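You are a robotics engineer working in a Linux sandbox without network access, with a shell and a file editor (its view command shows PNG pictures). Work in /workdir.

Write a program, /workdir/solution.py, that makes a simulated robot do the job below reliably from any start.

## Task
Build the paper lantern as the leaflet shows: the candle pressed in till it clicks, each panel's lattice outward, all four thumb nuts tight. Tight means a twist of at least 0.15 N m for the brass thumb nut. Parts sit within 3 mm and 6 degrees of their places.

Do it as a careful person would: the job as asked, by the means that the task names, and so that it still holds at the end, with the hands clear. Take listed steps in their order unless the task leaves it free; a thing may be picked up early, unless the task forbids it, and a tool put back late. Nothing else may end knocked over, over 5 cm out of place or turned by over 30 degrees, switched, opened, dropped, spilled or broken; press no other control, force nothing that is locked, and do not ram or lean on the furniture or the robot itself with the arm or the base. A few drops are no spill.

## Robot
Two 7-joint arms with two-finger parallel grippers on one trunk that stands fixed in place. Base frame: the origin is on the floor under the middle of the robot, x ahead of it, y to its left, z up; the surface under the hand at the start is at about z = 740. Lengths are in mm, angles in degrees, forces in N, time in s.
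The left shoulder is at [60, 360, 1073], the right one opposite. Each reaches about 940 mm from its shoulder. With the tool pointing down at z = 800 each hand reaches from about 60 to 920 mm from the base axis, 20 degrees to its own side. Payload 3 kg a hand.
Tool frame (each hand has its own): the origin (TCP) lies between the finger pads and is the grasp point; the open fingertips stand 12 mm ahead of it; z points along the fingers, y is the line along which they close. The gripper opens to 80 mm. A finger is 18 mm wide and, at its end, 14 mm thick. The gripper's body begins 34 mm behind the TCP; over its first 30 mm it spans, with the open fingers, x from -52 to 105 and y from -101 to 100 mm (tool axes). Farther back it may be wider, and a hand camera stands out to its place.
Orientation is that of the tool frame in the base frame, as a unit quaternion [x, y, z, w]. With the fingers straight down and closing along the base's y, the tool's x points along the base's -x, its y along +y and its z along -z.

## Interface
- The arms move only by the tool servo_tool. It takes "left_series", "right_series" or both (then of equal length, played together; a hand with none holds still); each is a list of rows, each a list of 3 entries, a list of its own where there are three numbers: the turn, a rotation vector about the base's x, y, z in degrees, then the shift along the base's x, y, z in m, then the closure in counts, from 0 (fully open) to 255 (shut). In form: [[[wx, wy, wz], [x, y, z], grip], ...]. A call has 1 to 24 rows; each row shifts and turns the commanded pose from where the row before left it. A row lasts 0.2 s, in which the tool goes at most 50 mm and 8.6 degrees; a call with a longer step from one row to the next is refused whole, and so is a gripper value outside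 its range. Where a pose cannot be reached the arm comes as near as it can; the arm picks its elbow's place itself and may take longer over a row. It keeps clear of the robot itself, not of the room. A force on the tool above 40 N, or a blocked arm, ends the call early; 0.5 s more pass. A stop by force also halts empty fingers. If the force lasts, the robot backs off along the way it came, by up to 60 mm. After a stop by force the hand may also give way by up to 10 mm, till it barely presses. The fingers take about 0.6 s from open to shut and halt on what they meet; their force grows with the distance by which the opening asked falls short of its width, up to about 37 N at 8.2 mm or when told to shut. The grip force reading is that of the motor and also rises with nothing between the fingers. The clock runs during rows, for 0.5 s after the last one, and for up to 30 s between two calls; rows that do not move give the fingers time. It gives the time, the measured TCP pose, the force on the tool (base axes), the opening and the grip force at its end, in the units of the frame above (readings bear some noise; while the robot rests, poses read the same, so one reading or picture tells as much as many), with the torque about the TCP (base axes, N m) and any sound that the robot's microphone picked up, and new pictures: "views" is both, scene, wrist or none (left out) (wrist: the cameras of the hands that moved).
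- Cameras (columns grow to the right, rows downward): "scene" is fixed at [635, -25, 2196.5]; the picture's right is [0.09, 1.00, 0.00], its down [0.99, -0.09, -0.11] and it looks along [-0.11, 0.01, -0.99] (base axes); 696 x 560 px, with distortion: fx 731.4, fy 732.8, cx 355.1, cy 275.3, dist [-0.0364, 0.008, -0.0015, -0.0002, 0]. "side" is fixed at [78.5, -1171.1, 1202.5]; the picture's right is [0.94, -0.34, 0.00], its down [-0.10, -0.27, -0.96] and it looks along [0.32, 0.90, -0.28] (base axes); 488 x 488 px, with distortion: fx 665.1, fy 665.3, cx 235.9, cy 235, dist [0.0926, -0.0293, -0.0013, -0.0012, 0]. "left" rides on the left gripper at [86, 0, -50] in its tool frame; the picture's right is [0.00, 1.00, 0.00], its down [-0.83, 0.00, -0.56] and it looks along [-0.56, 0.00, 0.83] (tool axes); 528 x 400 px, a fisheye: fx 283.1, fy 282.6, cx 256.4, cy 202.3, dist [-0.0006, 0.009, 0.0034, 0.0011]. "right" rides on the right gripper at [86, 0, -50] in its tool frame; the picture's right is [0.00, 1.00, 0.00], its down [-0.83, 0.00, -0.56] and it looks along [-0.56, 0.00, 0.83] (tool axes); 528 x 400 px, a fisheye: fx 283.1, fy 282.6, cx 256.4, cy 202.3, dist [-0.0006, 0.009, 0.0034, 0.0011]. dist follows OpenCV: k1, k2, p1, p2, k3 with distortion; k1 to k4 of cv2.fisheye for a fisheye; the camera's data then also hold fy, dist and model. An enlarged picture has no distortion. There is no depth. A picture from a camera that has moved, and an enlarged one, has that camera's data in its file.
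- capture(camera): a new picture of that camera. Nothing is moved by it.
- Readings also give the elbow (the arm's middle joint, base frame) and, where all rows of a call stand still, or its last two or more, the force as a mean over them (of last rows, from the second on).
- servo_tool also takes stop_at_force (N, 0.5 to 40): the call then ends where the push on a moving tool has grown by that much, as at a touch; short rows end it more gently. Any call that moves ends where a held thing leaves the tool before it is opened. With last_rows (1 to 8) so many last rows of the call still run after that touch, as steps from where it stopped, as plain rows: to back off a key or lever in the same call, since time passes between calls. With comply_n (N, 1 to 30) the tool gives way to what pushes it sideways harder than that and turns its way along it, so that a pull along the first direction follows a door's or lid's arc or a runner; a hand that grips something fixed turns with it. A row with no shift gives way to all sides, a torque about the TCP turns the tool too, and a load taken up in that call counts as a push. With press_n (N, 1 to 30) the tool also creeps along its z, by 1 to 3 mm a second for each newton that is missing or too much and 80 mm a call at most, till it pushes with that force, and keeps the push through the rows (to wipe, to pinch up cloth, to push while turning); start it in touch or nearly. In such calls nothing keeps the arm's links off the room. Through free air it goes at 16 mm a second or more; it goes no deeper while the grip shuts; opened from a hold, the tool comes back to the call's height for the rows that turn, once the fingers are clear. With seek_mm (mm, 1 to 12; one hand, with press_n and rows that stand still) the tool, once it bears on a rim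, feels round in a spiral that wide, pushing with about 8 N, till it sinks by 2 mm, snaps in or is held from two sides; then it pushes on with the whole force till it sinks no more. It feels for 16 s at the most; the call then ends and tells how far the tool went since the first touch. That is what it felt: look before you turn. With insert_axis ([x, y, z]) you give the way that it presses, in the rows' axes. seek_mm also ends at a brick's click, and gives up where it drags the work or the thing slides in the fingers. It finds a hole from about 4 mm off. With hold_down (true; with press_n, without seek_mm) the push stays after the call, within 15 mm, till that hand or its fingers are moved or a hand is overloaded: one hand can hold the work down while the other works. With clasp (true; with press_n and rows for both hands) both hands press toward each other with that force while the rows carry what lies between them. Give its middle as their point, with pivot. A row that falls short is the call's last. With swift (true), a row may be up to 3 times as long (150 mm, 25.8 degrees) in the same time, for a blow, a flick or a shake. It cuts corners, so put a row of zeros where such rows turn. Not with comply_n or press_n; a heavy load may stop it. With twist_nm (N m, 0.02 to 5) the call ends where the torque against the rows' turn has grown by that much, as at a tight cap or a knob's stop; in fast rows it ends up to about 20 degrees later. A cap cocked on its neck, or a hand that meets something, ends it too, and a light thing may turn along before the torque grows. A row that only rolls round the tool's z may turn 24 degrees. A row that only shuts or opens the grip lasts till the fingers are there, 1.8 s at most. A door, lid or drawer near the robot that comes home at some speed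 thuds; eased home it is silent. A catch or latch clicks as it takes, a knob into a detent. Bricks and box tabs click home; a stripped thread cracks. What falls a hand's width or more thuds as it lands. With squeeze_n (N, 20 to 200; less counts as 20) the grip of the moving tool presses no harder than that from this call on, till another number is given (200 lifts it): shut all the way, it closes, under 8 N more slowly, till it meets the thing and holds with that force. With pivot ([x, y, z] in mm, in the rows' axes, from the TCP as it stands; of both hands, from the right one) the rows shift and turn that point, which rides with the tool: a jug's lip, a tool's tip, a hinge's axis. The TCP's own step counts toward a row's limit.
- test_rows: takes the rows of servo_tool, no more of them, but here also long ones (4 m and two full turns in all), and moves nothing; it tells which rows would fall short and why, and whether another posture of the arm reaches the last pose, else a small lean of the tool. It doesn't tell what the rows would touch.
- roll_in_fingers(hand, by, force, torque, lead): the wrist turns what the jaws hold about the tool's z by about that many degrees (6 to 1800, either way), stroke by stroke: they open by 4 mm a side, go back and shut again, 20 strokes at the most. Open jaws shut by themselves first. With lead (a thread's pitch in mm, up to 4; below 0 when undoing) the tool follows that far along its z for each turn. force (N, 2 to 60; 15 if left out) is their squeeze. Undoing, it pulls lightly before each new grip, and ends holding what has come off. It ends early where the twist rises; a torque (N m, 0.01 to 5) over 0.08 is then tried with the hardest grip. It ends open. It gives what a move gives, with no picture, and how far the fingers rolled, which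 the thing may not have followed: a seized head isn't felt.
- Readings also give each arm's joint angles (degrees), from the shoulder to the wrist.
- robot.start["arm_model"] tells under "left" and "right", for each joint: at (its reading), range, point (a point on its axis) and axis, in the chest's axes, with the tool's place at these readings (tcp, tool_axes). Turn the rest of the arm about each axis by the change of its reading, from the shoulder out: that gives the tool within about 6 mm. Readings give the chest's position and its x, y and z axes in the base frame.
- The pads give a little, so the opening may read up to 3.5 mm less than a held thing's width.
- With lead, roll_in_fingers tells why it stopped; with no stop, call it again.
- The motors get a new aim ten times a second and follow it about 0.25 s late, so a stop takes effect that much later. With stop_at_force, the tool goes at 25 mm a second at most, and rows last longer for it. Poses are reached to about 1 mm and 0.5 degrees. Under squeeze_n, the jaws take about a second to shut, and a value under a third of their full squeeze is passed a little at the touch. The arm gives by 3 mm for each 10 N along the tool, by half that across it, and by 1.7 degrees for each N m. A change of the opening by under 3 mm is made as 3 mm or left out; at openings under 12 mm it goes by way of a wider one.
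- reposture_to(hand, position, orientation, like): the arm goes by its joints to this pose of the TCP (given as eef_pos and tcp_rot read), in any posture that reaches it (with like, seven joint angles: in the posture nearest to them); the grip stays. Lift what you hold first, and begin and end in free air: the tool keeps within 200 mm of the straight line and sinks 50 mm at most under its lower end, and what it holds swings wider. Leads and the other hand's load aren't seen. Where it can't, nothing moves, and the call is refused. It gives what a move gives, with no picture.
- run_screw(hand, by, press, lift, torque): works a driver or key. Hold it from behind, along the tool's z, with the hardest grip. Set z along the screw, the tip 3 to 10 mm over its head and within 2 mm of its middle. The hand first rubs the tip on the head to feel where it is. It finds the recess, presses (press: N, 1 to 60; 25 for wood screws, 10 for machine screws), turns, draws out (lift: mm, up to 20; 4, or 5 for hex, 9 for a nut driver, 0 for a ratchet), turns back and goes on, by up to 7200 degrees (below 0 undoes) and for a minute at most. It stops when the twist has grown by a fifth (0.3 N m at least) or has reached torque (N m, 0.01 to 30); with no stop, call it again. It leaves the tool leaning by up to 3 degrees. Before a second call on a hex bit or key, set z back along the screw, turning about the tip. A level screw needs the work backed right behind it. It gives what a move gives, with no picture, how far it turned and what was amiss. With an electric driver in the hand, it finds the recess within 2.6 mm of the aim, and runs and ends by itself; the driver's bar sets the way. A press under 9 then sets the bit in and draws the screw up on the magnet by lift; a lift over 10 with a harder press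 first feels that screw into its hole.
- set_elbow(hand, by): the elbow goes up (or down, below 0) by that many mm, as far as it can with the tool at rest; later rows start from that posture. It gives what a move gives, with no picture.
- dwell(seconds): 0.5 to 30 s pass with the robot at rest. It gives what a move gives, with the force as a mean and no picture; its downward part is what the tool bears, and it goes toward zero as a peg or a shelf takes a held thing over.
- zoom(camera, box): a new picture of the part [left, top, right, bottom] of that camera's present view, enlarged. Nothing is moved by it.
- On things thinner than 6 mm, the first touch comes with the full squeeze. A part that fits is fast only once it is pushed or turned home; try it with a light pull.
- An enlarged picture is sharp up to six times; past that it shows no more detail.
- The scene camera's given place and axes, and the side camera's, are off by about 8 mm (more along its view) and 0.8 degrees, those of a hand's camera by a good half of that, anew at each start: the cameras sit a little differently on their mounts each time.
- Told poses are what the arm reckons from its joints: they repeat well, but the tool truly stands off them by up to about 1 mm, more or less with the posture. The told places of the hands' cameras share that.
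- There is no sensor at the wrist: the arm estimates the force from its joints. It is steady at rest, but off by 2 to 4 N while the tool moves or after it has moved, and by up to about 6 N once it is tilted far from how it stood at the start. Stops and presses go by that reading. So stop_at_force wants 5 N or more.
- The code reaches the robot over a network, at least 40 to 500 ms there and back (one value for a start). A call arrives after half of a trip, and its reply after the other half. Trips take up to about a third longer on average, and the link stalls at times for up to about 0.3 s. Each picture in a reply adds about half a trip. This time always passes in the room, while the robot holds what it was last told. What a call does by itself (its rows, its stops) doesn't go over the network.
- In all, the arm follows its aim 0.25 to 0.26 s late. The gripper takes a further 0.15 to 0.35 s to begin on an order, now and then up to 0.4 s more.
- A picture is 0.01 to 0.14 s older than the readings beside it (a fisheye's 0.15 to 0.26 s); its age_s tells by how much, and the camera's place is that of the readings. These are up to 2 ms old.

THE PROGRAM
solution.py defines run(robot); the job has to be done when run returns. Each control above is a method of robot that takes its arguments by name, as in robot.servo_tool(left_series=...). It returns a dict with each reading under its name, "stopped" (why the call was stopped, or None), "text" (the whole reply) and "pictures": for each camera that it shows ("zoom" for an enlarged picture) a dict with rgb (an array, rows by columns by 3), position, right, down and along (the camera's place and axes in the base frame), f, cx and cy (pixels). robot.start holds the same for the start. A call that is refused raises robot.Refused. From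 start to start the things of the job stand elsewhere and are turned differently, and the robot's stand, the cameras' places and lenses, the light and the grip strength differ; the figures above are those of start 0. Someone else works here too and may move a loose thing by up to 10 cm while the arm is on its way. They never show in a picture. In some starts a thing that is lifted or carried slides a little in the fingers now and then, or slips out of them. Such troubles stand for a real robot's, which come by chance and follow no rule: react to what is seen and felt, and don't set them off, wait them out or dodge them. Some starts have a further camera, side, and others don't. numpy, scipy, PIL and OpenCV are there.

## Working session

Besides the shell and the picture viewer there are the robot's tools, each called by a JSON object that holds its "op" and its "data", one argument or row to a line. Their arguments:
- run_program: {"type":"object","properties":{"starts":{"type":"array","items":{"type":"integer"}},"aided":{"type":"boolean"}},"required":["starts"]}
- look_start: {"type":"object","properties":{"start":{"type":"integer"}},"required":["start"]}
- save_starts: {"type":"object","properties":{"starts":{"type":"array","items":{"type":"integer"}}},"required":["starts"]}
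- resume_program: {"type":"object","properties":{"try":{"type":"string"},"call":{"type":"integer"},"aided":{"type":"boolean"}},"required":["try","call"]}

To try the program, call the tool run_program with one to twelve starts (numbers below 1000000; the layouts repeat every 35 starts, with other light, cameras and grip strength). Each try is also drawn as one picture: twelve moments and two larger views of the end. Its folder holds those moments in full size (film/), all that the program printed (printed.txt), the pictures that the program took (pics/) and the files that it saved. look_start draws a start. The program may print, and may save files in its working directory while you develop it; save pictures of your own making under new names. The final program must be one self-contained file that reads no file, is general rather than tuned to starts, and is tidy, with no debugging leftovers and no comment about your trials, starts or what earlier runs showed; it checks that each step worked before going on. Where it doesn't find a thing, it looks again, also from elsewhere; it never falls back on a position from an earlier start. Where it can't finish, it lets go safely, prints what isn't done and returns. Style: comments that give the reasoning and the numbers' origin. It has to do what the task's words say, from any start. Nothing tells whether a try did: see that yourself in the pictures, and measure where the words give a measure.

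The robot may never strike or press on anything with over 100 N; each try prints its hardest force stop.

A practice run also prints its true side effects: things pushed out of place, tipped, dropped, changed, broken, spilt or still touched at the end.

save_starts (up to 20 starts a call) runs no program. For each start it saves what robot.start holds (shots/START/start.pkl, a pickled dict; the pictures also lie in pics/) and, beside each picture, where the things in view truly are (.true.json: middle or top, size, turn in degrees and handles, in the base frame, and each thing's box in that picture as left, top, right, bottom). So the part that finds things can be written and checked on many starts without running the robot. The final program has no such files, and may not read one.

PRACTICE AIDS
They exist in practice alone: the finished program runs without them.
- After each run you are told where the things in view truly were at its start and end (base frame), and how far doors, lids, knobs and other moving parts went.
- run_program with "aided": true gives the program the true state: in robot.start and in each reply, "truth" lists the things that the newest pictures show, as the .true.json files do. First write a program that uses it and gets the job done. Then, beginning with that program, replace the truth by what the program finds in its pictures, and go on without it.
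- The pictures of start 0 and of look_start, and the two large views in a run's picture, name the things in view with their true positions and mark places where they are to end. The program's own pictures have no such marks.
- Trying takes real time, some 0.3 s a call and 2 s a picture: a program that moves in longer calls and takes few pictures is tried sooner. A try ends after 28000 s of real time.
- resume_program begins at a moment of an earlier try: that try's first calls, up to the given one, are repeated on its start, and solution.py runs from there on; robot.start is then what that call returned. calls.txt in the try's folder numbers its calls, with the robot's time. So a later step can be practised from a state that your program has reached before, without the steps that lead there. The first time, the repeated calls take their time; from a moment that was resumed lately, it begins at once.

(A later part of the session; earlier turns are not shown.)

```bash
cd /workdir; cat src/e_plan.py
```

```text
# ---------------------------------------------------------------------------------------------
# Choosing grips and ways
# ---------------------------------------------------------------------------------------------

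CLEAR_HEIGHT = 948.0   # the lantern with a nut standing on a stud reaches up to 939
SLIDERS = ("post", "panel", "candle")   # these can slide some 15 mm in the fingers and still be held


def hand_boxes(opening):
    """The hand as boxes in the tool frame (x, |y| and z, each from and to), as measured in
    pictures. All but the fingers carry a margin of 4 mm."""
    inner = opening / 2
    return np.array([
        [-9.5, 9.5, inner, inner + 15, -5, 10.5], [-6, 6, inner, inner + 15, 10, 12],   # fingertips
        [-11, 11, inner, inner + 19, -10, -5], [-12, 12, inner, inner + 28, -34, -10],  # fingers
        [-21, 21, 0, 105, -110, -33], [-30, 30, 0, 105, -110, -43],                     # body
        [70, 99, 0, 17, -110, -47], [28, 113, 0, 17, -110, -67],                        # camera
        [-57, -28, 0, 34, -110, -41],                                                   # plug
        [-68, 68, 0, 68, -270, -106]])                                                  # wrist


def box_gaps(points, boxes):
    """From the nearest of these points to the nearest of these boxes; 0 inside."""
    outside = np.maximum(boxes[:, None, 0::2] - points, points - boxes[:, None, 1::2]).clip(0)
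    return np.sqrt((outside ** 2).sum(-1).min(initial=1e6))


def room(arm, T, opening, obstacles):
    """How far the hand and the forearm keep off the obstacles at this pose; 0 if they touch them
    or the table."""
    boxes = hand_boxes(opening)
    extremes = np.stack([boxes[:, 0:2], boxes[:, [3, 3]] * [-1, 1], boxes[:, 4:6]], 1) * T[2, :3, None]
    lowest = T[2, 3] + extremes.min(2).sum(1).min()
    if lowest < TABLE + 1:
        return 0.0
    obstacles = obstacles[obstacles[:, 2] > lowest - 25]
    wrist, toward_elbow = arm.forearm(T)
    along = np.clip((obstacles - wrist) @ toward_elbow, 0, FOREARM)
    forearm = np.linalg.norm(obstacles - wrist - np.outer(along, toward_elbow), axis=1).min(initial=1e3) - 75
    fork = cdist(arm.fork(T), obstacles[obstacles[:, 2] > wrist[2] - 150]).min(initial=1e3) - arm.fork_radius
    local = apply(inverse(T), obstacles[np.linalg.norm(obstacles - T[:3, 3], axis=1) < 300])
    local[:, 1] = np.abs(local[:, 1])
    return max(0.0, min(forearm, fork, box_gaps(local, boxes)))


def column_room(arm, T, opening, obstacles, straight=25):
    """The least room on the way up from this pose, whose first part has to be straight."""
    if not (arm.reaches(T) and arm.reaches(raised(T, straight))):
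        return 0.0
    least = np.inf
    for height in (0, 15, 35, 60, 90, 130, 180):
        least = min(least, room(arm, arm.pulled_in(raised(T, height)), opening, obstacles))
        if least == 0:
            break
    return least


def load_room(load, T, obstacles):
    """How far the box around a thing keeps off the obstacles when the thing is at this pose."""
    corners = np.concatenate([solid.corners for solid in load.solids])
    near = obstacles[np.linalg.norm(obstacles - T[:3, 3], axis=1) < 200]
    return box_gaps(apply(inverse(T), near), np.c_[corners.min(0), corners.max(0)].reshape(1, 6))


def route(arm, start, goal, opening, obstacles, load=None, grip=None):
    """A clear way up, across and down, or None. load: what is held, with the tool at grip in its frame."""
    hang, floors = 35.0, [CLEAR_HEIGHT]
    slack = 2.4 if load is not None and load.kind in SLIDERS else 1
    if load is not None:
        corners = apply(inverse(load.pose @ grip), load.corners())
        hang = max(12.0, *(T[2, 3] - apply(T, corners)[:, 2].min() for T in (start, goal)))
        floors = [TABLE + 45, TABLE + 110, CLEAR_HEIGHT]   # what is carried low cannot fall far
    inward = -arm.outward(between(start, goal, 0.5))
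    aside = unit(goal[:2, 3] - start[:2, 3])[::-1] * [1, -1]
    for floor in floors:
        up, over = (raised(T, max(floor + hang - T[2, 3], 0)) for T in (start, goal))
        rising, sinking = (line(a, b) if a[2, 3] != b[2, 3] else [] for a, b in ((start, up), (over, goal)))
        margin = 0 if floor == CLEAR_HEIGHT else 12
        for bulge in (0 * inward, 70 * inward, 60 * aside, -60 * aside, 150 * inward):
            middle = arm.across(up, over, bulge)
            way = [arm.pulled_in(T) for T in rising + middle + sinking]
            margins = [0] * len(rising) + [margin] * len(middle) + [0] * len(sinking)
            if all(room(arm, T, opening, obstacles) > least
                   and (load is None or load_room(load, T @ inverse(grip), obstacles) > 2 + least * slack)
                   for T, least in zip(way, margins)):
                return way
    return None


class Grip:
    """A tool pose in a part's frame, the part's width there, and what speaks against this grip."""

    def __init__(self, place, width, cost):
        self.place, self.width, self.cost = place, width, cost
        self.opening = width + 14 if width > 5 else 12.5   # the panels stand close together


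def grips(width, places, yaws, leans, frame=np.eye(4), cost=0.0):
    """Leaning, and gripping off the first place, are for where nothing else reaches."""
    return [Grip(frame @ tool(*place, yaw, lean), width,
                 cost + abs(lean) / 8 + np.linalg.norm(np.subtract(place, places[0])) / 25)
            for place in places for yaw in yaws for lean in leans]


def both_ways(*angles):
    return [0] + [sign * angle for angle in angles for sign in (-1, 1)]


ALL_ROUND = range(0, 360, 15)
LYING = pose(z=18, pitch=90) @ pose(z=-CANDLE_LENGTH / 2)   # the candle on its side, seen from the table
# The fingertips stand 12 mm ahead of the TCP: these heights keep them 3 mm off what lies below.
GRIPS = {
    "base": [grip for lean in both_ways(10, 20)   # by the cup, which is so low that all its height is needed
             for grip in grips(44, [(0, 0, BASE_TOP + 12.5 + abs(lean) / 8)], ALL_ROUND, [lean])],
    "post": grips(20, [(0, 0, POST_LENGTH - 8)], (0, 90, 180, 270), both_ways(8, 16, 24, 32, 40)),
    # A deep grip is the safer one. The camera has to look past the panel's end, to see its lower corner.
    "panel": [grip for depth, cost in ((15, 0), (9, 1.5), (4.5, 4)) for grip in
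              grips(4.5, [(x, 0, PANEL_HEIGHT - depth) for x in both_ways(15, 30)], (0, 180), both_ways(8, 16, 24, 32), cost=cost)
              if abs((grip.place @ MOUNT)[0, 3]) > 70],
    "frame": [grip for side in (0, 90, 180, 270) for grip in
              grips(26, [(x, 62, 15.5) for x in both_ways(20)], (0, 180), both_ways(10, 20), pose(yaw=side))],
    "nut": grips(23, [(0, 0, 15), (0, 0, 18.5)], ALL_ROUND, [0]),   # upright, to be turned about the tool's axis
    # Taken at a slant while it lies, the candle comes upright at the opposite slant.
    "candle": [Grip(tool(-1, 0, 35, 0, lean), 36, abs(lean - 45) / 8) for lean in (45, 40, 50)]
    + grips(36, [(0, 0, 42)], range(0, 360, 30), both_ways(20), cost=2),   # if it has landed on its foot
}
# For merely moving a part to a better place. Beside the posts the hand may have room only along
# the candle; it is then taken by its ends, above the wick.
ANY_GRIPS = {
    "nut": grips(23, [(0, 0, 16)], ALL_ROUND, both_ways(10, 20, 30))
    + [Grip(pose(yaw=yaw) @ tool(-7 * np.sign(lean), 0, 17, 0, lean), 23, abs(lean) / 8 + 1)   # with the very tips
       for yaw in ALL_ROUND for lean in (30, -30, -36, -42)],
    "candle": [Grip(inverse(LYING) @ pose(x, 0, 18, roll=roll) @ tool(0, 0, 0, yaw, lean) @ pose(z=-1 - abs(roll) / 6),
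                    36, abs(lean) / 8 + abs(x) / 8 + abs(roll) / 5)
               for x in both_ways(17) for roll in both_ways(12, 24) for yaw in (0, 180) for lean in both_ways(15, 30, 42)]
    + [Grip(inverse(LYING) @ pose(z=18) @ tool(0, 0, 0, yaw, lean) @ pose(z=-15.5), CANDLE_LENGTH, 3 + abs(lean) / 8)
       for yaw in (90, 270) for lean in both_ways(15, 30, 42)],
    "frame": GRIPS["frame"],
}
TIPPING = (-46, 32)   # the leans at which the plug and the camera just clear the table
# Heights over its seat at which a part is lined up: just over where it first meets anything.
# A post may have slid; a panel has to pass the studs' tips first, then the tops of the grooves.
LINE_UP = {"candle": (28,), "post": (44, 24), "panel": (158, 134), "frame": (27,), "nut": (16,)}


def grips_as_it_lies(nut, leans):
    """Grips across a nut's flange, however it lies. With the tool at a slant the fingers stay a
    little short, so that their tips still clear the table when the slant is reversed."""
    axis, middle = nut.pose[:3, 2], apply(nut.pose, (0, 0, 10.5))
    yaws = range(0, 360, 20) if abs(axis[2]) > 0.7 else np.degrees(np.arctan2(axis[1], axis[0])) + np.array([0, 180])
    floor = nut.corners()[:, 2].min()
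    return [Grip(inverse(nut.pose) @ pose(*middle[:2], floor, yaw) @ tool(-4 * np.sign(lean), 0, 16, 0, lean), 23, abs(lean) / 20)
            for yaw in yaws for lean in leans]


class Seat(Thing):
    """Where a part is to go, in the lantern, a stand or on the table, and what speaks against this place."""

    def __init__(self, place, holder=None, cost=0.0):
        super().__init__("seat", place, holder, [])
        self.cost = cost
        self.in_lantern = holder is not None and holder.kind == "base"

    def heights(self, kind):
        return LINE_UP[kind] if self.in_lantern or kind == "post" else (25,)

    def taking(self, thing, grip):
        return self


class TiltedSeat(Seat):
    """Its place is that of the tool: the part is set on the table below, as it then hangs."""

    def taking(self, thing, grip):
        place = self.place @ inverse(grip.place)
        lowest = min(apply(place, solid.corners)[:, 2].min() for solid in thing.solids)
        if tilt_of(place) < tilt_of(thing.pose) - 65:
            return Seat(raised(place, TABLE - lowest), cost=self.cost)
        return None


def plans_for(arm, thing, choices, seats, obstacles, tried):
    """Ways (cost, grip, seat) in which this arm can take the thing and set it down. A grip that has
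    been tried on it counts as worse."""
    plans = []
    costs = {grip: grip.cost + 1.2 * tried.count((arm, thing, grip)) for grip in choices}
    for grip in sorted(choices, key=costs.get):
        if plans and costs[grip] > min(plan[0] for plan in plans):
            break
        start = thing.pose @ grip.place
        start_room = column_room(arm, start, grip.opening, obstacles)
        for seat in filter(None, [seat.taking(thing, grip) for seat in seats if start_room > 0]):
            end = seat.pose @ grip.place
            end_room = column_room(arm, end, grip.opening, obstacles, seat.heights(thing.kind)[0])
            if end_room > 0:
                # Room counts most; then a short way for the last joint, well within its range.
                turns = np.array([arm.wrist_turn(start), arm.wrist_turn(end)]) + 40
                strain = np.ptp(turns) / 300 + (np.abs(turns) / 400 + (np.abs(turns) - 100).clip(0) / 80).sum()
                plans.append((costs[grip] + seat.cost + 5 / (1 + start_room) + 5 / (1 + end_room) + strain, grip, seat))
    return plans
```

```bash
cd /workdir; cat src/f_bench.py
```

```text
# ---------------------------------------------------------------------------------------------
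# What is where on the table
# ---------------------------------------------------------------------------------------------

ON_TABLE = (5, 5, 0.4, 0, 0, 4)   # a single picture tells heights less well than the arm does
# How far a part may be off its place in what holds it, along and about its own axes.
PLAY = {"post": (0.5, 0.5, 0, 0.5, 0.5, 2), "panel": (2, 0.5, 0, 2, 0, 1), "frame": (1, 1, 0, 0, 0, 1),
        "candle": (1, 1, 0, 1, 1, 0), "nut": (0.5, 0.5, 0, 0, 0, 0)}
# The ways in which a part can come to lie.
RESTING = {"base": [pose()], "frame": [pose()], "candle": [pose(pitch=90), pose()], "post": [pose(pitch=90)],
           "panel": [pose(roll=90), pose(), pose(pitch=90)], "nut": [pose(), pose(roll=180), pose(pitch=90)]}
SEEN = 0.55   # the share of its edges that a part shows where it truly is; a wrong place gives 0.3 or less
SURE = 0.8    # with this share, no better place need be looked for


class Bench:
    """The parts, the room around them, and the arms' ways through it."""

    def __init__(self, robot):
        self.robot = robot
        self.arms = [Arm(robot, "right"), Arm(robot, "left")]
        self.things = []
        self.heights = np.zeros(GRID.shape[:2])      # of whatever else stands on the table, cell by cell
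        self.clutter = np.empty((0, 3))              # its surface
        self.table = np.ones(GRID.shape[:2], bool)   # the cells that are bare, or bear one of the things
        self.bare = self.table.copy()                # those that no view shows as anything but bare
        self.field = self.table.copy()               # the cells where the middle of a part may be
        self.overview = []
        self.base = None
        self.calibrated = self.surveyed = False

    def of_kind(self, kind):
        return [thing for thing in self.things if thing.kind == kind]

    def group(self, thing):
        return [thing] + [other for other in self.things if other.sits_in(thing)]

    def others(self, thing):
        return [other for other in self.things if other is not thing and not other.sits_in(thing)]

    def load(self, arm):
        return next((thing for thing in self.things if thing.holder is arm.hand), None)

    def surfaces(self, things):
        return np.concatenate([self.clutter] + [apply(thing.pose, solid.surface) for thing in things for solid in thing.solids])

    def obstacles(self, without=None):
        return self.surfaces(self.others(without))

    # ---- Ways

    def go(self, arm, goal):
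        """An arm that falls short gets a better posture and a second try."""
        if not arm.stuck:
            try:
                return self.go_by_rows(arm, goal)
            except Setback:
                if not arm.stuck:
                    raise
        self.unwind(arm)
        return self.go_by_rows(arm, goal)

    def go_by_rows(self, arm, goal):
        if np.linalg.norm(goal[:3, 3] - arm.aim[:3, 3]) < 6 and np.linalg.norm(turn_between(goal, arm.aim)) < 4:
            return
        load = self.load(arm)
        grip = None if load is None else inverse(load.place)
        opening = max(arm.opening, 80 * (1 - arm.closure / 255))
        way = route(arm, arm.aim, goal, opening, self.obstacles(arm.hand), load, grip)
        if way is None:
            raise Setback(f"the {arm.name} arm has no clear way")
        arm.travel(way)

    def unwind(self, arm):
        """By its joints to its parking place. It begins high up, as the tool may sink by 50 mm."""
        lowest = CLEAR_HEIGHT + 50 + (35 if self.load(arm) is None else 130)
        if arm.aim[2, 3] < lowest:
            arm.follow([arm.pulled_in(T) for T in line(arm.aim, raised(arm.aim, lowest + 40 - arm.aim[2, 3]), 20)])
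            arm.aim = arm.hand.pose
        if arm.aim[2, 3] < lowest:
            raise Setback(f"the {arm.name} arm can't rise")
        arm.reposture(raised(arm.parking, max(lowest - arm.parking[2, 3], 0)))

    def park(self, arm):
        self.go(arm, arm.parking)
        if arm.wound_up():
            self.unwind(arm)

    def use(self, arm):
        for other in self.arms:
            if other is not arm:
                self.park(other)
        return arm

    def nearest_arm(self, T):
        return min(self.arms, key=lambda arm: np.linalg.norm(T[:2, 3] - arm.shoulder[:2]))

    # ---- Looking around

    def look_around(self, shift=0):
        """Wide views of all the table from high up: each hand looks at its own side, into the
        distance and at the middle."""
        views = []
        for arm in self.arms:
            self.use(arm)
            for x, y, lean in ((560, 290, -20), (740, 230, 0), (630, 50, -20)):
                self.go(arm, arm.pulled_in(tool(x - shift, (y + shift) * arm.side, 1200, lean=lean)))
                views.append(arm.look())
        return views

    def chart(self, smallest):
        """Whatever the overview shows neither as table nor as a known thing, and at least this wide,
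        is foreign."""
        green, shown = [], []
        for view in self.overview:
            rows, columns, seen = view.look_up(grid_at(TABLE), view.uncovered(self.things))
            green.append(seen & (view.materials[rows, columns, GREEN] > 0.5))
            shown.append(seen)
        bare = np.any(green, 0)
        self.bare = bare & (np.sum(green, 0) == np.sum(shown, 0))
        shown = np.any(shown, 0)
        foreign = ndimage.binary_opening(shown & ~bare, np.ones([int(smallest / CELL)] * 2))
        near_things = np.any([self.gap_to(thing) < 30 for thing in self.things], 0)
        patches = ndimage.label(ndimage.binary_opening(bare, np.ones((5, 5))))[0]
        top = np.argwhere(patches == 1 + np.bincount(patches.ravel(), minlength=2)[1:].argmax())
        top = self.filled(top) & ~foreign
        self.table = top & (shown | near_things)
        if smallest > 60:   # wider than the small parts, which may be yet to find
            self.field = ndimage.binary_erosion(top, iterations=4)
        # Neither shadows, nor nuts, nor the floor before the table are in the way.
        self.raise_clutter(ndimage.binary_opening(foreign, np.ones((10, 10))) & (np.cumsum(bare, 0) > 10))

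    def raise_clutter(self, cells):
        """The height of what covers these cells isn't seen. The leaflet, the one thing over 280 mm
        wide, rises from its near edge at 60 degrees and to 280 mm; the rest is taken to be like it,
        but 90 mm high at its edge."""
        rows = np.arange(len(GRID))[:, None]
        heights = 90 + 1.75 * CELL * (rows - np.maximum.accumulate(rows * ~cells, 0))
        leaflet = ndimage.binary_opening(cells, np.ones((16, 56)))
        columns = np.flatnonzero(leaflet.any(0))[12:-12]
        if len(columns):
            edge = np.polyval(np.polyfit(columns, cells[:, columns].argmax(0), 1), np.arange(cells.shape[1]))
            heights = np.where(ndimage.binary_dilation(leaflet, iterations=20), 30 + 1.75 * CELL * (rows - edge).clip(0), heights)
        self.heights = np.minimum(heights, 280) * cells
        heights = self.heights[::3, ::3]
        inner = ndimage.minimum_filter(heights, 3)
        self.clutter = np.concatenate([grid_at(TABLE + z)[::3, ::3][(heights >= z) & (inner < z + 20)]
                                       for z in range(10, 290, 20)])

    @staticmethod
    def filled(cells):
        """The cells within the convex outline of these."""
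        outline = cv2.convexHull(np.round(cells[:, ::-1]).astype(np.int32).copy())
        return cv2.fillConvexPoly(np.zeros(GRID.shape[:2], np.uint8), outline, 1) > 0

    def gap_to(self, thing):
        """From each cell to the thing's outline, as seen from above."""
        return ndimage.distance_transform_edt(~self.filled((thing.corners()[:, :2] - GRID[0, 0]) / CELL)) * CELL

    def survey(self):
        """Finds the base, learns from it how the cameras sit, then finds the rest from large to small."""
        self.things, self.calibrated = [], False
        self.overview = self.look_around()
        self.chart(200)
        self.base = self.add(Thing("base", pose(z=TABLE)))
        for arm in self.arms[::-1]:
            self.view_fingertips(self.use(arm))
            self.calibrate(arm)
        self.calibrated = True
        post_stand, panel_stand = Thing("post stand", pose(z=TABLE)), Thing("panel stand", pose(z=TABLE, yaw=-90))
        self.add(post_stand, *[Thing("post", pose(30 * i, 30 * j, 28), post_stand) for i, j in CORNERS])
        self.add(panel_stand, *[Thing("panel", pose(0, y, 8), panel_stand) for y in (-60, -20, 20, 60)])
        self.add(Thing("frame", pose(z=TABLE)))
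        self.chart(75)
        self.add(Thing("candle", pose(z=TABLE) @ LYING))
        for _ in range(4):   # a nut that the posts hide is looked for again when its turn comes
            nut = Thing("nut", pose(z=TABLE))
            if self.spot(self.overview, nut, self.field):
                self.things.append(nut)
        self.chart(20)
        self.surveyed = True

    def backdrop(self, T, points, cells, things):
        """The share of these points (tool frame) that a hand's camera sees against these cells."""
        origin = (T @ MOUNT)[:3, 3]
        rays = unit(apply(T, points) - origin)
        spots = origin + rays * ((TABLE - origin[2]) / rays[:, 2:])
        return (cells[cell_at(spots)] & (cast(origin, rays, things)[0] == GREEN)).mean()

    def view_fingertips(self, arm):
        """A camera sits on its mount some 5 mm and half a degree off what is told. Its own
        fingertips show it where it is. The tool leans back to have the bare table behind them."""
        arm.open_to(70)
        around = [(9, side * y, z) for side in (-1, 1) for y in range(28, 58, 4) for z in range(-10, 22, 4)]
        places = [tool(x, y * arm.side, 1030, lean=-40) for x in range(350, 650, 40) for y in range(0, 500, 40)]
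        places = [T for T in places if arm.reaches(T) and room(arm, T, 70, self.obstacles()) > 30]
        for _ in range(3):
            best = max(places, key=lambda T: self.backdrop(T, around, self.bare, self.things))
            places = [T for T in places if distance(T, best) > 70]
            self.go(arm, best)
            arm.mount.pose = MOUNT
            arm.own_view = view = arm.zoom(fingertips(arm.hand.pose, arm.opening).corners(), 20)
            arm.tips, view.screens = fingertips(view.tool, arm.opening), []
            if fit([view], [(arm.mount, (4, 4, 4, 0, 0, 1), np.eye(4))], [], 12, [arm.tips])[0] > 0.8:
                return
        raise Setback(f"the {arm.name} camera doesn't show its fingertips plainly")

    def calibrate(self, arm):
        """Views of the base from all sides, from near and far, show how the camera is turned."""
        views = []
        low = 985 if self.calibrated else 1040   # at first the tall things are not known
        for lookout in ((0, 1120, 200), (90, low), (0, low, 60), (-90, low), (-180, 1050)):
            self.go(arm, arm.lookout(self.base.middle(), *lookout))
            views.append(arm.zoom(self.base.corners()))
        self.base.settle()
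        before = arm.mount.pose
        turn, shift = (arm.mount, (0, 0, 0, 0.6, 0.6, 0.2), np.eye(4)), (arm.mount, (4, 4, 4, 0, 0, 0), np.eye(4))
        for span in (12, 2):
            agreement = [fit(views, [(self.base, (5, 5, 0, 0, 0, 3)), turn], self.things, span, [self.base])[0],
                         fit([arm.own_view], [shift], [], 2, [arm.tips])[0]]
        if min(agreement) < SEEN:
            arm.mount.pose = before
            raise Setback(f"the {arm.name} camera's views don't agree")

    # ---- Finding and measuring one thing

    def measure(self, views, thing, span=6, least=SEEN):
        """Fits the thing, and what it stands in, to the views; gives the share of its edges that
        they show there, or 0 if that is too little."""
        chain = [thing]
        while chain[-1].holder is not None:
            chain.append(chain[-1].holder)
        root = chain.pop()
        if root.kind.endswith("stand"):   # the neighbours lean within their play too
            chain = self.group(root)[1:]
        movers = [root, *chain]
        parts = [thing] + [part for part in self.group(root) if part is not thing]
        start, best = root.place, (0.0, [part.place for part in movers])
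        # A panel leans to one side of its slot or the other, by as much as it is thick at its top.
        for lean in (0, -2, 2) if thing.kind == "panel" and root.kind == "panel stand" else (0,):
            root.place = start
            for part in movers:
                part.settle()
            thing.place = thing.place @ pose(roll=lean)
            unknowns = [(root, (4,) * 6 if root.aloft else ON_TABLE, pose(*root.middle()))]
            unknowns += [(part, PLAY[part.kind]) for part in chain]
            share = fit(views, unknowns, self.things, span, parts)[0]
            root.settle()
            if share > max(least, best[0]):
                best = share, [part.place for part in movers]
            if share > SURE:
                break
        for part, place in zip(movers, best[1]):
            part.place = place
        return best[0]

    def spot(self, views, thing, where):
        """Searches these cells for a thing that stands on the table; tells whether it is there."""
        others, best = self.others(thing), (0.0, thing.pose)
        least = 0.75 if thing.kind in ("candle", "nut") else 0.65   # few edges are more easily matched by chance
        for other in others:
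            if other.holder is None and other.kind != "frame":
                where = where & (self.gap_to(other) > CELL)
        # The leaflet may hide a thing from one camera, and from far off the two differ by a few mm.
        each = [[view for view in views if view.mount is arm.mount] for arm in self.arms]
        for some in [views] + each * all(each):
            for _ in search(some, self.group(thing), others, where):
                for own in filter(None, each[::-self.nearest_arm(thing.pose).side]):
                    share = self.measure(own, thing, 8, least)
                    if share > SURE:
                        return True
                    if share > best[0]:
                        best = share, thing.pose
            if best[0]:
                break
        thing.pose = best[1]
        return best[0] > 0

    def add(self, thing, *contents):
        """Finds a new thing in the overview, or else in views from elsewhere."""
        self.things += [thing, *contents]
        try:
            if not self.spot(self.overview, thing, self.field):
                self.find_anywhere(thing)
        except Setback:
            del self.things[self.things.index(thing):]
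            raise
        return thing

    def find_anywhere(self, thing):
        for shift in (100, -60):
            if self.spot(self.look_around(shift), thing, self.field):
                return
        raise Setback(f"the {thing.kind} is not to be seen")

    def find_again(self, arm, thing):
        """For a thing that isn't where it was: someone may have moved it by up to 100 mm."""
        while thing.holder is not None:
            thing = thing.holder
        middle, views = thing.middle(), []
        near = self.field & cells_near(middle, 160)
        for turn in (0, -70, 70):
            self.go(arm, arm.lookout(middle, turn, 1120))
            views.append(arm.look())
            if self.spot(views, thing, near):
                return
        small = thing.kind in ("candle", "post", "panel", "nut")
        if small:   # it may have toppled
            self.miss(thing)
        if small or self.load(arm):
            raise Setback(f"the {thing.kind} is not where it was")
        self.find_anywhere(thing)

    # ---- Finding a part that has fallen

    def miss(self, thing):
        """Till it is found, its model lies on the floor, where it is in nobody's way."""
        middle = thing.middle()
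        if thing.holder in self.things:
            thing.seats = [Seat(thing.home, thing.holder)]
        thing.holder, thing.place = None, pose(*middle[:2])

    def missing(self):
        return [thing for thing in self.things if thing.pose[2, 3] == 0]

    def views_from(self, lookouts, sight=None):
        """Views from those of these lookouts that the arm nearest to them gets to."""
        arm, views = self.use(self.nearest_arm(pose(*np.mean([lookout[0] for lookout in lookouts], 0)))), []
        for lookout in lookouts:
            place = arm.lookout(*lookout)
            if arm.reaches(place) and place[0, 3] > 260 and room(arm, place, 80, self.obstacles()) > 5:
                self.go(arm, place)
                views.append(arm.look() if sight is None else arm.zoom(sight, 20))
        return views

    def surprise(self, view, things, kind):
        """For each pixel and material, how much likelier that is than what these things would show
        there, 0 where the view shows the hand, the clutter or the floor; and how far off they are."""
        origin, rays = view.camera[:3, 3], view.lens.rays() @ view.camera[:3, :3].T
        expected, reach = cast(origin, rays, [*things, *view.screens])
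        for height in range(0, 281, 40):
            cells = cell_at(origin + rays * min(TABLE + height - origin[2], 0) / rays[:, 2:].clip(None, -0.01))
            expected[(expected == GREEN) & (self.heights[cells] > height if height else ~self.table[cells])] = HAND
        expected, reach = expected.reshape(*view.rgb.shape[:2], 1), reach.reshape(view.rgb.shape[:2])
        odds = view.materials - np.take_along_axis(view.materials, expected, -1)
        if kind == "panel":   # either face may show, and paper in shade is pale: so is much of the lantern
            odds[..., [WHITE, DARK]] = odds[..., [WHITE, DARK, PALE]].max(-1, keepdims=True)
            odds *= np.isin(expected, (GREEN, PALE))
        return odds * (expected != HAND), reach

    def identify(self, thing):
        """Looks closely at what may be the thing and tries each way of lying; tells whether one fits."""
        middle, sight = thing.middle(), thing.corners()
        self.miss(thing)
        height = max(middle[2] + 150, 985 + 80 * (np.ptp(sight, axis=0).max() > 100))
        views = self.views_from([(middle, turn, height, 60) for turn in (30, -50, -130)], sight)
        surprises = [self.surprise(view, self.things, thing.kind) for view in views]
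        best = (0.7, None, False)
        for thing.aloft in (False, True):
            for rest in RESTING[thing.kind] if views and best[0] < 0.85 else []:
                hunt(views, surprises, thing, rest, cells_near(middle, 25), thing.aloft)
                for thing.place in [thing.place] + [thing.place @ pose(yaw=180)] * (thing.kind == "panel"):
                    share = self.measure(views, thing, 5) - 0.05 * thing.aloft
                    if (share > best[0] and thing.corners()[:, 2].min() > TABLE - 2.5
                            and not (thing.kind == "nut" and shows_hole(views, thing, self.things))):
                        best = share, thing.pose, thing.aloft
        thing.place, thing.aloft = pose(*middle[:2]) if best[1] is None else best[1], best[2]
        return best[1] is not None

    def look_for(self, thing):
        """Finds a missing part: in a seat, or else ever farther from where it was lost."""
        lost, decoys = thing.place, []
        point = lost[:3, 3]
        for radius, lookouts in ((220, [(point, turn, 1080) for turn in (30, -50, -130)]),
                                 (380, [(point + (140 * i, 140 * j, 0), -30, 1100) for i, j in CORNERS]), (900, None)):
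            views = self.views_from(lookouts) if lookouts else self.look_around()
            for seat in thing.seats if views else []:
                thing.sit(seat)
                if self.measure([view for view in views if view.mount is views[0].mount], thing, 8, 0.7):
                    return True
            for _ in range(3 if views else 0):
                thing.holder, thing.place = None, lost
                surprises = [self.surprise(view, self.things + decoys, thing.kind) for view in views]
                score, thing.place = max(((hunt(views, surprises, thing, rest, self.field & cells_near(point, radius), True),
                                           thing.place) for rest in RESTING[thing.kind]), key=lambda entry: entry[0])
                decoy = Thing(thing.kind, thing.place)
                if score < 0.3:
                    break
                if self.identify(thing):
                    return True
                decoys.append(decoy)
            thing.holder, thing.place = None, lost
        return False
```

```bash
cd /workdir; sed -n 1,270p src/g_job.py
```

```text
# ---------------------------------------------------------------------------------------------
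# Taking a part and setting it down
# ---------------------------------------------------------------------------------------------

# Over its grip, where the hand stops to measure a part. A large one is checked again from close by.
HOVER = {"base": 150, "candle": 70, "post": 60, "panel": 60, "frame": 120, "nut": 70}
# How a part may lie in the fingers other than planned, along and about the tool's axes.
IN_HAND = {"base": (1.5, 0.5, 1, 1, 1, 3), "candle": (2, 0.4, 2, 0.5, 3, 0.5), "post": (2, 0.4, 1.5, 0.3, 2, 0.3),
           "panel": (0.7, 0.7, 0.3, 0.4, 0.5, 0.1), "frame": (1, 1, 1, 1, 1, 1), "nut": (1.5, 0.5, 1.5, 0, 0, 0)}
# With no more than this left to go, a part is in and may be let go.
NEARLY_HOME = {"candle": 3, "post": 7, "panel": 20, "frame": 5, "nut": 7}
ON_THREAD = 6.0   # a nut that has caught its thread has some 5 mm to go, one on the stud's tip 7
# Where a part is tried when it doesn't go in at the measured place.
NUDGES = [(0, 0), (0, 0), (1, 0), (-1, 0), (0, 1), (0, -1)]


class NoWay(Setback):
    """No grip takes a part from where it is to where it belongs."""


class Lost(Setback):
    """A part has left the fingers."""


class Regrip(Setback):
    """A part lies in the fingers so that it had better be put back and taken anew."""


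class GiveUp(Exception):
    """The job cannot be finished."""


class Fitter(Bench):
    def __init__(self, robot):
        super().__init__(robot)
        self.work_spot, self.way_made = None, False
        self.grip = self.origin = None   # of the part that was taken last
        self.tried = []

    def plan(self, things, choices, seats):
        """The best arm, thing, grip and seat. seats: gives the seats for an arm and a thing."""
        plans = []
        for thing in things:
            obstacles = self.obstacles(thing)
            for arm in self.arms:
                if np.linalg.norm(thing.pose[:2, 3] - arm.shoulder[:2]) < 950:
                    plans += [(*plan, arm, thing)
                              for plan in plans_for(arm, thing, choices, seats(arm, thing), obstacles, self.tried)]
        for _, grip, seat, arm, thing in sorted(plans, key=lambda plan: plan[0])[:12]:
            start, end, kind = thing.pose @ grip.place, seat.pose @ grip.place, thing.kind
            lifted, lined_up = raised(start, self.lift(thing)), raised(end, seat.heights(kind)[0])
            coming = route(arm, arm.aim, arm.pulled_in(raised(start, HOVER[kind])), grip.opening, self.obstacles())
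            going = route(arm, lifted, lined_up, grip.width, self.obstacles(thing), thing, grip.place)
            if coming and going and self.use(arm).would_follow(coming, [start], going, [raised(end, -4)]):
                return arm, thing, grip, seat
        raise NoWay(f"no grip takes the {things[0].kind} to its place")

    def lift(self, thing):
        """How far a part has to rise to be free of what it stands in."""
        return LINE_UP[thing.kind][0] if thing.sits_in(self.base) else 25

    def inspect(self, arm, thing):
        """Measures a part from where the hand is; tells whether it is there."""
        view = arm.zoom(thing.corners(), 14)
        if not self.measure([view], thing):
            return False
        if thing.kind == "post" and thing.holder:
            turn = groove_turn([view], thing, self.things)
            if turn is None:
                turn = self.look_over(arm, thing, groove_turn, [(turn, 1000, 86) for turn in (0, -90, 80)])
            thing.turn_round(turn)
        return True

    def look_over(self, arm, thing, judge, lookouts):
        """Looks at a part from one place after another till the views tell which way round it is."""
        views = []
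        for lookout in lookouts:
            self.go(arm, arm.lookout(thing.middle(), *lookout))
            views = views * (thing.kind == "post") + [arm.zoom(thing.corners(), 14)]   # a post shows two faces at a time
            if not self.measure(views[-1:], thing):
                self.find_again(arm, thing)
                views = []
            turn = judge(views, thing, self.things)
            if turn is not None:
                return turn
        raise Setback(f"the views don't tell which way round the {thing.kind} is")

    def approach(self, things, choices, seats):
        """Brings a hand over one of the things, till the picture from there agrees with the plan."""
        measured, unseen = None, []
        for _ in range(6):
            arm, thing, grip, seat = self.plan(things, choices, seats)
            kind, planned = thing.kind, thing.pose
            arm.open_to(grip.opening)
            hover = arm.pulled_in(raised(planned @ grip.place, HOVER[kind]))
            if np.linalg.norm(hover[:3, 3] - arm.aim[:3, 3]) > 10 or np.abs(turn_between(hover, arm.aim)).max() > 8:
                self.go(arm, hover)
            elif measured is thing:
                return arm, thing, grip, seat
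            if not self.inspect(arm, thing):
                unseen.append(thing)
                if unseen.count(thing) == 3 and kind != "base":
                    self.miss(thing)
                    break
                self.find_again(arm, thing)
                if kind == "candle":   # its wick has to be looked for anew
                    raise Setback("the candle has been moved")
                continue
            measured = thing
            if distance(planned, thing.pose) < 2 and np.abs(turn_between(planned, thing.pose)).max() < 5:
                return arm, thing, grip, seat
        raise Setback(f"the {kind} doesn't stay where it is seen")

    def grasp(self, arm, thing, grip):
        """Shuts the fingers on a part; gives the way out. One in a slot is approached and drawn
        along its own lean, or it would drag its stand."""
        kind, target = thing.kind, thing.pose @ grip.place
        axis = thing.pose[:3, 2] if thing.holder else np.array([0.0, 0.0, 1.0])
        arm.steer_to(pose(*22 * axis) @ target, tolerance=0.7)
        if HOVER[kind] > 100 and not self.measure([arm.zoom(thing.corners())], thing, 3, 0.3):
            raise Setback(f"the {kind} is no longer where it was measured")
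        if arm.feel_along(target[:3, 3] - arm.hand.pose[:3, 3], 8, 8):
            raise Setback(f"the fingers met something on their way to the {kind}")
        arm.open_to(0, squeeze_n=25 if kind == "candle" else 200)   # wax is spared the full grip
        if abs(arm.opening - grip.width) > 3.5:
            arm.open_to(grip.opening)
            raise Setback(f"the fingers closed to {arm.opening} mm, not on the {kind}")
        return axis

    def take(self, things, choices, seats):
        """Picks one of the things up; gives the arm, the thing and its seat."""
        arm, thing, grip, seat = self.approach(things, choices, seats)
        target, height = thing.pose @ grip.place, self.lift(thing)
        self.tried.append((arm, thing, grip))
        axis = self.grasp(arm, thing, grip)
        self.grip, self.origin = grip, Seat(thing.home if thing.holder else thing.place, thing.holder)
        thing.aloft, thing.seats = False, [near for near in (seat, self.origin) if near.holder]
        # The pads centre the part between them and square it; along them it stays as it stood.
        offset = apply(inverse(target), arm.hand.pose[:3, 3]) * [1, 0, 1]
        thing.holder, thing.place = arm.hand, pose(*-offset) @ inverse(grip.place)
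        gripped_at = arm.aim
        arm.travel(line(gripped_at, pose(*height * axis) @ gripped_at, 8))
        middle = thing.middle()
        if thing.kind != "panel" and not (self.gauge_load(arm, thing) and middle[2] - thing.middle()[2] < 5):
            self.check_hold(arm)
            arm.feel_along(gripped_at[:3, 3] - arm.aim[:3, 3], 6)
            self.release(arm, thing, self.origin)
            raise Setback(f"the {thing.kind} did not lie in the fingers as it should")
        return arm, thing, seat

    def aimed(self, seat):
        """The seat, shifted and turned with the posts around it, which have play in their sockets."""
        tops = np.array([apply(post.place, (0, 0, POST_LENGTH))[:2] for post in self.posts_at(seat)])
        if not len(tops):
            return seat.pose
        places = PITCH * np.sign(tops)
        a, b = places - places.mean(0), tops - tops.mean(0)
        turn = np.degrees(np.arctan2((a[:, 0] * b[:, 1] - a[:, 1] * b[:, 0]).sum(), (a * b).sum()))
        return self.base.pose @ pose(*(tops - places).mean(0)) @ turned(seat.place, turn)

    def posts_at(self, seat):
        return [post for post in self.of_kind("post")
                if post.holder is seat.holder is self.base and distance(post.pose, seat.pose) < 95]

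    def look_across(self, arm, nut, sight):
        """One view hardly tells how far off a stud is, and the nut has to meet it within 1.5 mm.
        This is a second, from a quarter turn round; the nut has moved since, so it is masked."""
        start = arm.aim
        aside = min((turned(start, turn) for turn in (90, -90)), key=lambda T: abs(arm.wrist_turn(T) + 45))
        arm.travel(line(start, aside))
        view = arm.zoom(sight)
        view.screens.append(Thing("hand", nut.pose, solids=[drum(HAND, 18, (-1, 4)), drum(HAND, 27, (3, 18.5))]))
        arm.travel(line(aside, start))
        return view

    def find_stud(self, views, post, frame):
        """A stud has 1 mm of play in the frame's hole. Puts the post's model right under it."""
        hole = min((frame.pose @ pose(PITCH * i, PITCH * j) for i, j in CORNERS), key=lambda T: distance(T, post.pose))
        stud = Thing("stud", pose(*hole[:2, 3], post.pose[2, 3], yaw_of(post.pose)))
        share = fit(views, [(stud, (0.7, 0.7, 0, 0, 0, 0))], self.others(post), 2)[0]
        post.pose = stud.pose
        return share > SEEN

    def line_up(self, arm, thing, seat):
        """Measures the held part and its seat in the same picture, so that the camera's errors
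        cancel; tells for each of the two whether it is seen."""
        kind, holder, posts = thing.kind, seat.holder, self.posts_at(seat)
        # A panel shows badly here, and so does what the camera sees level, in shade against the
        # room: these have been gauged before.
        gauged = kind == "panel" or (arm.aim @ MOUNT)[2, 2] > -0.35
        if kind == "panel" and posts:
            sight = np.concatenate([apply(post.pose, [(14 * i, 14 * j, z) for i, j in CORNERS for z in (100, STUD_TOP)])
                                    for post in posts])
        else:
            sight = np.r_[thing.corners(), apply(seat.pose, [(28 * i, 28 * j, 0) for i, j in CORNERS])]
        views = [self.look_across(arm, thing, sight)] if kind == "nut" else []
        views.append(arm.zoom(sight))
        if kind == "post" and not gauged:
            self.gauge(views, arm, thing)
        loose = posts + [frame for frame in self.of_kind("frame") if frame.holder is holder and frame is not thing]
        before = [(part, part.place) for part in (thing, holder, *loose)]
        for part in (holder, *loose):
            part.settle()
        unknowns = [(holder, (2, 2, 2 if len(views) > 1 else 0.4, 0, 0, 1))] + [(part, PLAY[part.kind]) for part in loose]
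        if not gauged:
            unknowns.append((thing, IN_HAND[kind], arm.hand.pose))
        parts = [thing, *self.group(holder)]
        shares = dict(zip(parts, fit(views, unknowns, self.things, 4, parts)))
        held = shares[thing] > SEEN or (gauged and kind != "panel")
        there = max(shares[part] for part in posts or [holder]) > SEEN
        if kind == "nut":
            there = shares[loose[-1]] > 0.45 and self.find_stud(views, *loose)
        holder.settle()
        for part, place in before:
            if not (held if part is thing else there):
                part.place = place
        return held, there

    def gauge(self, views, arm, thing):
        """Fits a part to how it lies in the fingers, where it may have turned or slid down; gives
        the share of its edges that the views show, or 0 if that is too little."""
        start, best = thing.pose, (0.0, thing.pose)
        wide = np.maximum(IN_HAND[thing.kind], (4, 0, 4, 0, 4 * (thing.kind != "nut"), 0))
        tries = [(0, IN_HAND[thing.kind], 3), (0, wide, 12)]
        for slide, freedom, span in tries + [(slide, wide, 5) for slide in (7, 14, 21) if thing.kind in SLIDERS]:
            thing.pose = raised(start, -slide)
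            share = fit(views, [(thing, freedom, arm.hand.pose)], self.things, span)[0]
            if share > max(SEEN, best[0] + 0.04):
                best = share, thing.pose
            if best[0] > (0.96 if thing.kind in SLIDERS else 0.85):
                break
        thing.pose = best[1]
        return best[0]

    def gauge_load(self, arm, thing):
        """Takes the pictures for that. A panel is tried both ways round as well."""
        views = [arm.zoom(np.r_[thing.corners(), thing.corners() - (0, 0, 18 * (thing.kind in SLIDERS))])]
        if thing.kind != "panel":
            return self.gauge(views, arm, thing)
        end = 54 * np.sign(apply(inverse(thing.pose), views[0].camera[:3, 3])[0])   # its lower edge is seen end on
        views.append(arm.zoom(apply(thing.pose, [(end, -6, -18), (end, 6, -18), (end, 0, 60), (1.1 * end, 0, 0)])))
        share, place = self.gauge(views, arm, thing), thing.place
        if share < 0.92:
            thing.place = place @ pose(yaw=180)
            if self.gauge(views, arm, thing) > share + 0.12:
                self.origin.turn_round(180)
                raise Regrip("the panel's lattice is on its other face")
            thing.place = place
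        return share

    def show_to_camera(self, arm, thing, seat):
        """Gauges a part against the bare table, where it shows well."""
        over, obstacles = raised(seat.pose @ inverse(thing.place), 190), self.obstacles(thing)
        if thing.kind == "panel":
            seen = apply(thing.place, [(x, y, z) for x in (-60, 60) for y in (-12, 12) for z in (0, 40, 80)])
            seen = seen[seen[:, 0] > seen[:, 0].mean()]   # the camera's end of it
        else:
            over = tool(*over[:2, 3], CLEAR_HEIGHT + 60, tool_yaw(over), -20)
            seen = apply(inverse(arm.hand.pose), thing.corners())

        def merit(T):
            clear = arm.reaches(T) and min(room(arm, T, arm.opening, obstacles),
                                           load_room(thing, T @ thing.place, obstacles)) > 15
            return self.backdrop(T, seen, self.table, self.others(thing)) + 2 * clear - (distance(T, over) + distance(T, arm.aim)) / 4000

        self.go(arm, max((pose(x, y) @ over for x in range(-180, 181, 60) for y in range(-180, 181, 60)), key=merit))
        if not self.gauge_load(arm, thing):
            raise Setback(f"the {thing.kind} is not seen in the fingers")

    def lower(self, arm, thing, seat, nudge, again):
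```

```bash
cd /workdir; sed -n 271,520p src/g_job.py
```

```text
        """One go at setting the held part into its seat; tells whether it is in."""
        kind, heights = thing.kind, seat.heights(thing.kind)
        if kind == "panel" or (again and (seat.pose @ inverse(thing.place) @ MOUNT)[2, 2] > -0.35):
            self.show_to_camera(arm, thing, seat)
        target = seat.pose @ inverse(thing.place)
        self.go(arm, raised(target, heights[0]))
        for height in heights:
            if height != heights[0] and arm.sink_to(raised(target, height), 6) > 3:
                break
            if seat.holder is not None:
                held, there = self.line_up(arm, thing, seat)
                if not (held and there):
                    arm.travel(line(arm.aim, raised(arm.aim, heights[0] - height), 8))
                    if not there:
                        self.find_again(arm, seat.holder)
                    elif kind != "panel" and not self.gauge_load(arm, thing):
                        raise Setback(f"the {kind} is not seen in the fingers")
                    return False
            target = self.aimed(seat) @ pose(*nudge) @ inverse(thing.place)
            arm.steer_to(raised(target, height), thing.place[:3, 3], 0.35 if seat.holder and height == heights[-1] else 1.2)
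        else:
            if self.push_home(arm, thing, seat, target) and arm.reply["stopped"] and self.holds(arm):
                return True
        self.check_hold(arm)
        arm.travel(line(arm.aim, raised(arm.aim, target[2, 3] + heights[0] - arm.hand.pose[2, 3]), 8))
        return False

    def push_home(self, arm, thing, seat, target):
        """Lowers a part that has been lined up till it bears; tells whether it is in its seat then."""
        kind = thing.kind

        def left(force=6):
            return arm.sink_to(raised(target, -5), force) - 5

        gap = left()
        if not seat.in_lantern:
            return gap < 6
        if kind == "candle" and gap > NEARLY_HOME[kind] and not arm.clicked:
            left(16)   # if it has only slid in the fingers, this clicks it in
        elif kind == "nut" and ON_THREAD < gap < 10:
            gap = self.feel_for_stud(arm, left, gap)
        elif kind != "nut" and 4 < gap < LINE_UP[kind][-1] - 9:   # it has entered, but rubs
            gap = left(10)
        return arm.clicked if kind == "candle" and gap > NEARLY_HOME[kind] else gap < NEARLY_HOME[kind]

    def feel_for_stud(self, arm, left, first):
        """The nut may stand on the stud's tip, beside its hole. It is tried all round in steps so
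        small that they do no harm if it has caught the thread after all."""
        start = arm.aim
        for step in ((1.5, 0), (-1.5, 0), (0, 1.5), (0, -1.5), (0, 0)):
            arm.travel([raised(arm.aim, 2.5), raised(start @ pose(*step), 2.5)])
            gap = left()
            if gap < first - 0.9:
                break
        return gap

    def holds(self, arm):
        """A post that has slid may hang by its stud."""
        least = 2.5 if self.load(arm).kind == "post" else self.grip.width - 3.5
        return arm.opening > least and "left the tool" not in (arm.reply["stopped"] or "")

    def check_hold(self, arm):
        thing = self.load(arm)
        if thing is not None and not self.holds(arm):
            raise Lost(f"the {thing.kind} has slipped from the fingers")

    def put(self, arm, thing, seat):
        """Sets the held part into its seat, or else back where it came from."""
        for goal in (seat, self.origin):
            for count, nudge in enumerate(NUDGES):
                try:
                    done = self.lower(arm, thing, goal, nudge, count > 0)
                except Lost:
                    raise
                except Setback as setback:
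                    self.check_hold(arm)
                    print("Setback:", setback)
                    self.rise_clear(arm)
                    if isinstance(setback, Regrip) and goal is not self.origin:
                        break
                    continue
                if done and goal is seat:
                    return
                if done:
                    self.release(arm, thing, goal)
                    raise Setback(f"the {thing.kind} doesn't go into its place")
        raise GiveUp(f"the {thing.kind} goes neither into its place nor back")

    def release(self, arm, thing, seat):
        thing.sit(seat)
        arm.open_to(self.grip.opening)
        self.rise(arm, HOVER[thing.kind])

    def rise_clear(self, arm):
        """Straight up, till the hand and what it holds are over everything."""
        load = self.load(arm)
        lowest = arm.aim[2, 3] - 35 if load is None else load.corners()[:, 2].min()
        if lowest < CLEAR_HEIGHT - 5:
            self.rise(arm, CLEAR_HEIGHT - lowest)

    def rise(self, arm, height):
        arm.travel([arm.pulled_in(T) for T in line(arm.aim, raised(arm.aim, height), 15)])

    def carry(self, things, choices, seats):
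        arm, thing, seat = self.take(things, choices, seats)
        self.put(arm, thing, seat)
        self.release(arm, thing, seat)
        return arm, thing, seat

    # ---- Making room

    def clearance(self, without):
        """From each cell to the table's edge or to the nearest clutter, low thing and tall thing."""
        gaps = {True: [], False: []}
        for thing in self.others(without):
            gaps[bool(thing.corners()[:, 2].max() > TABLE + 50)].append(self.gap_to(thing))
        far = [np.full(GRID.shape[:2], 999.0)]
        return (ndimage.distance_transform_edt(self.table) * CELL,
                np.min(gaps[False] + far, 0), np.min(gaps[True] + far, 0))

    def free_spots(self, arm, thing):
        """Places on the table in easy reach and clear of the work spot, with their costs, from near to far."""
        edge, low, tall = self.clearance(thing)
        size = np.linalg.norm(np.ptp(thing.corners()[:, :2], axis=0)) / 2
        reach = np.linalg.norm(GRID - arm.shoulder[:2], axis=-1)
        fine = ((np.minimum(edge, low) > max(70, size + 15)) & (tall > 110) & (reach > 380) & (reach < 640)
                & ~cells_near(self.work_spot[:2, 3], 240))
        costs = np.where(fine, np.linalg.norm(GRID - thing.pose[:2, 3], axis=-1) / 300 + 60 / (1 + low), np.inf)
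        while costs.min() < np.inf:
            cell = np.unravel_index(costs.argmin(), costs.shape)
            yield pose(*GRID[cell], TABLE), costs[cell]
            costs[cells_near(GRID[cell], 70)] = np.inf

    def free_seats(self, arm, thing):
        """Places from which the part can be taken for fitting; a fallen one is to lie there as it does now."""
        obstacles, seats = self.obstacles(thing), []
        rest = max(RESTING[thing.kind] + [pose(pitch=90, roll=roll) for roll in (90, 180, 270)], key=lambda T: T[2, :3] @ thing.pose[2, :3])
        model = Thing(thing.kind, rest)
        model.settle()
        rest = pose(*-model.middle()[:2], -TABLE) @ model.place
        for spot, cost in self.free_spots(arm, thing):
            if tilt_of(rest) == 0:
                places = [spot @ pose(yaw=yaw_of(thing.pose) + arm.heading(spot) - arm.heading(thing.pose)) @ rest]
            else:
                places = [spot @ pose(yaw=arm.heading(spot) + turn) @ rest for turn in (-90, 0, 90, 180)]
            seats += [Seat(place, cost=cost) for place in places if (thing.kind == "nut" and tilt_of(rest) > 0)
                      or any(column_room(arm, place @ grip.place, grip.opening, obstacles) > 5 for grip in GRIPS[thing.kind])]
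            if len(seats) >= 6:
                break
        return seats

    def tilted_seats(self, arm, thing):
        return [TiltedSeat(spot @ tool(0, 0, 0, arm.heading(spot) + turn, lean), cost=cost)
                for spot, cost in islice(self.free_spots(arm, thing), 5) for turn in range(0, 360, 45) for lean in TIPPING]

    @contextmanager
    def at_full_stretch(self):
        """What is out of easy reach is fetched with the arm all but straight."""
        for arm in self.arms:
            arm.longest = FULL_STRETCH
        try:
            yield
        finally:
            for arm in self.arms:
                arm.longest = EASY_STRETCH

    def move_aside(self, things):
        """Takes one of these parts, which all lie alike, to a better place."""
        thing = things[0]
        fallen = thing.kind == "nut" and tilt_of(thing.pose) > 45
        choices = grips_as_it_lies(thing, both_ways(15, 30)) if fallen else ANY_GRIPS[thing.kind]
        try:
            self.carry(things, choices, self.free_seats)
        except NoWay:
            with self.at_full_stretch():
                self.carry(things, choices, self.free_seats)

    def tip_up(self, nut):
        """Turns a fallen nut by most of a quarter turn toward upright, and lets it drop the rest."""
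        try:
            self.carry([nut], grips_as_it_lies(nut, TIPPING), self.tilted_seats)
            self.miss(nut)
        except NoWay:
            self.move_aside([nut])

    def access(self, thing):
        """The most room that any grip on the candle or a nut will have when its turn comes."""
        staying = ("post stand", "panel stand") + (("post", "panel", "frame") if thing.kind == "candle" else ())
        obstacles = self.surfaces([other for other in self.things if other.kind in staying])
        arm = self.nearest_arm(thing.pose)
        with self.at_full_stretch():
            return max(column_room(arm, thing.pose @ grip.place, grip.opening, obstacles) for grip in ANY_GRIPS[thing.kind])

    def make_way(self):
        """Where the post stand keeps the hands off a small part, it is slid aside by one of its
        posts: just once, and by less than the 50 mm that it may end out of place."""
        stand, = self.of_kind("post stand")
        cramped = [thing for thing in self.of_kind("candle") + self.of_kind("nut")
                   if distance(thing.pose, stand.pose) < 220 and self.access(thing) < 2]
        start, neighbours, best = stand.pose, self.obstacles(stand), (2, None)
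        for shift in [start[:3, :2] @ step for step in ((40, 0), (-40, 0), (0, 40), (0, -40))] if cramped else []:
            stand.pose = pose(*shift) @ start
            merit = min([load_room(stand, stand.pose, neighbours)] + [self.access(thing) for thing in cramped])
            best = max(best, (merit, shift), key=lambda entry: entry[0])
        stand.pose, shift = start, best[1]
        if shift is not None:
            def seats(arm, post):
                return [Seat(pose(*shift) @ post.pose)]

            _, post, *_ = self.approach(self.group(stand)[1:], GRIPS["post"], seats)
            # Pushed with a pad's face, the post cannot tip in the fingers.
            facing = [grip for grip in GRIPS["post"] if abs((post.pose @ grip.place)[:3, 1] @ shift) > 30]
            arm, post, grip, _ = self.approach([post], facing, seats)
            self.grasp(arm, post, grip)
            arm.move(pose(*shift) @ arm.aim, 4, stop_at_force=12)
            stand.pose = pose(*shift) @ stand.pose
            arm.open_to(grip.opening)
            self.way_made = True
            self.rise(arm, HOVER["post"])
            if not self.inspect(arm, post):
                self.find_again(arm, stand)
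        self.way_made = True

    def choose_work_spot(self, stuck):
        """Where both arms reach all corners of the lantern with upright tools and the hands have
        room beside the stands, near the base and with few small parts in the way. stuck: those
        that can't be moved yet."""
        gaps = [ndimage.distance_transform_edt(self.table) * CELL - 115, GRID[..., 0] - 420]
        gaps += [650 - np.linalg.norm(GRID - arm.shoulder[:2], axis=-1) for arm in self.arms]
        gaps += [self.gap_to(thing) - 170 for thing in self.things if thing.kind in ("post stand", "panel stand", "frame")]
        for nut in self.of_kind("nut"):   # to fetch a far one, the forearm has to lie low
            arm = self.nearest_arm(nut.pose)
            if distance(nut.pose, pose(*arm.shoulder)) > 840:
                gaps.append(np.abs((GRID - arm.shoulder[:2]) @ (arm.outward(nut.pose)[::-1] * [1, -1])) - 200)
        merit = np.minimum(np.min(gaps, 0), 10) - np.linalg.norm(GRID - self.base.pose[:2, 3], axis=-1) / 50
        for thing in self.of_kind("nut") + self.of_kind("candle"):
            gap = self.gap_to(thing)
            merit -= (gap < 120) * (1000 if thing in stuck else 8) + (gap < 170) * 8
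        spot = pose(*GRID[np.unravel_index(merit.argmax(), merit.shape)], TABLE)
        # The last joint lacks a sixth of a full turn. With the base square to the arm that brings
        # the panels, that gap falls between two sides of the lantern.
        heading = self.nearest_arm(self.of_kind("panel stand")[0].pose).heading(spot)
        yaw = yaw_of(self.base.pose)
        return spot @ pose(yaw=yaw + (heading - yaw + 45) % 90 - 45)
```

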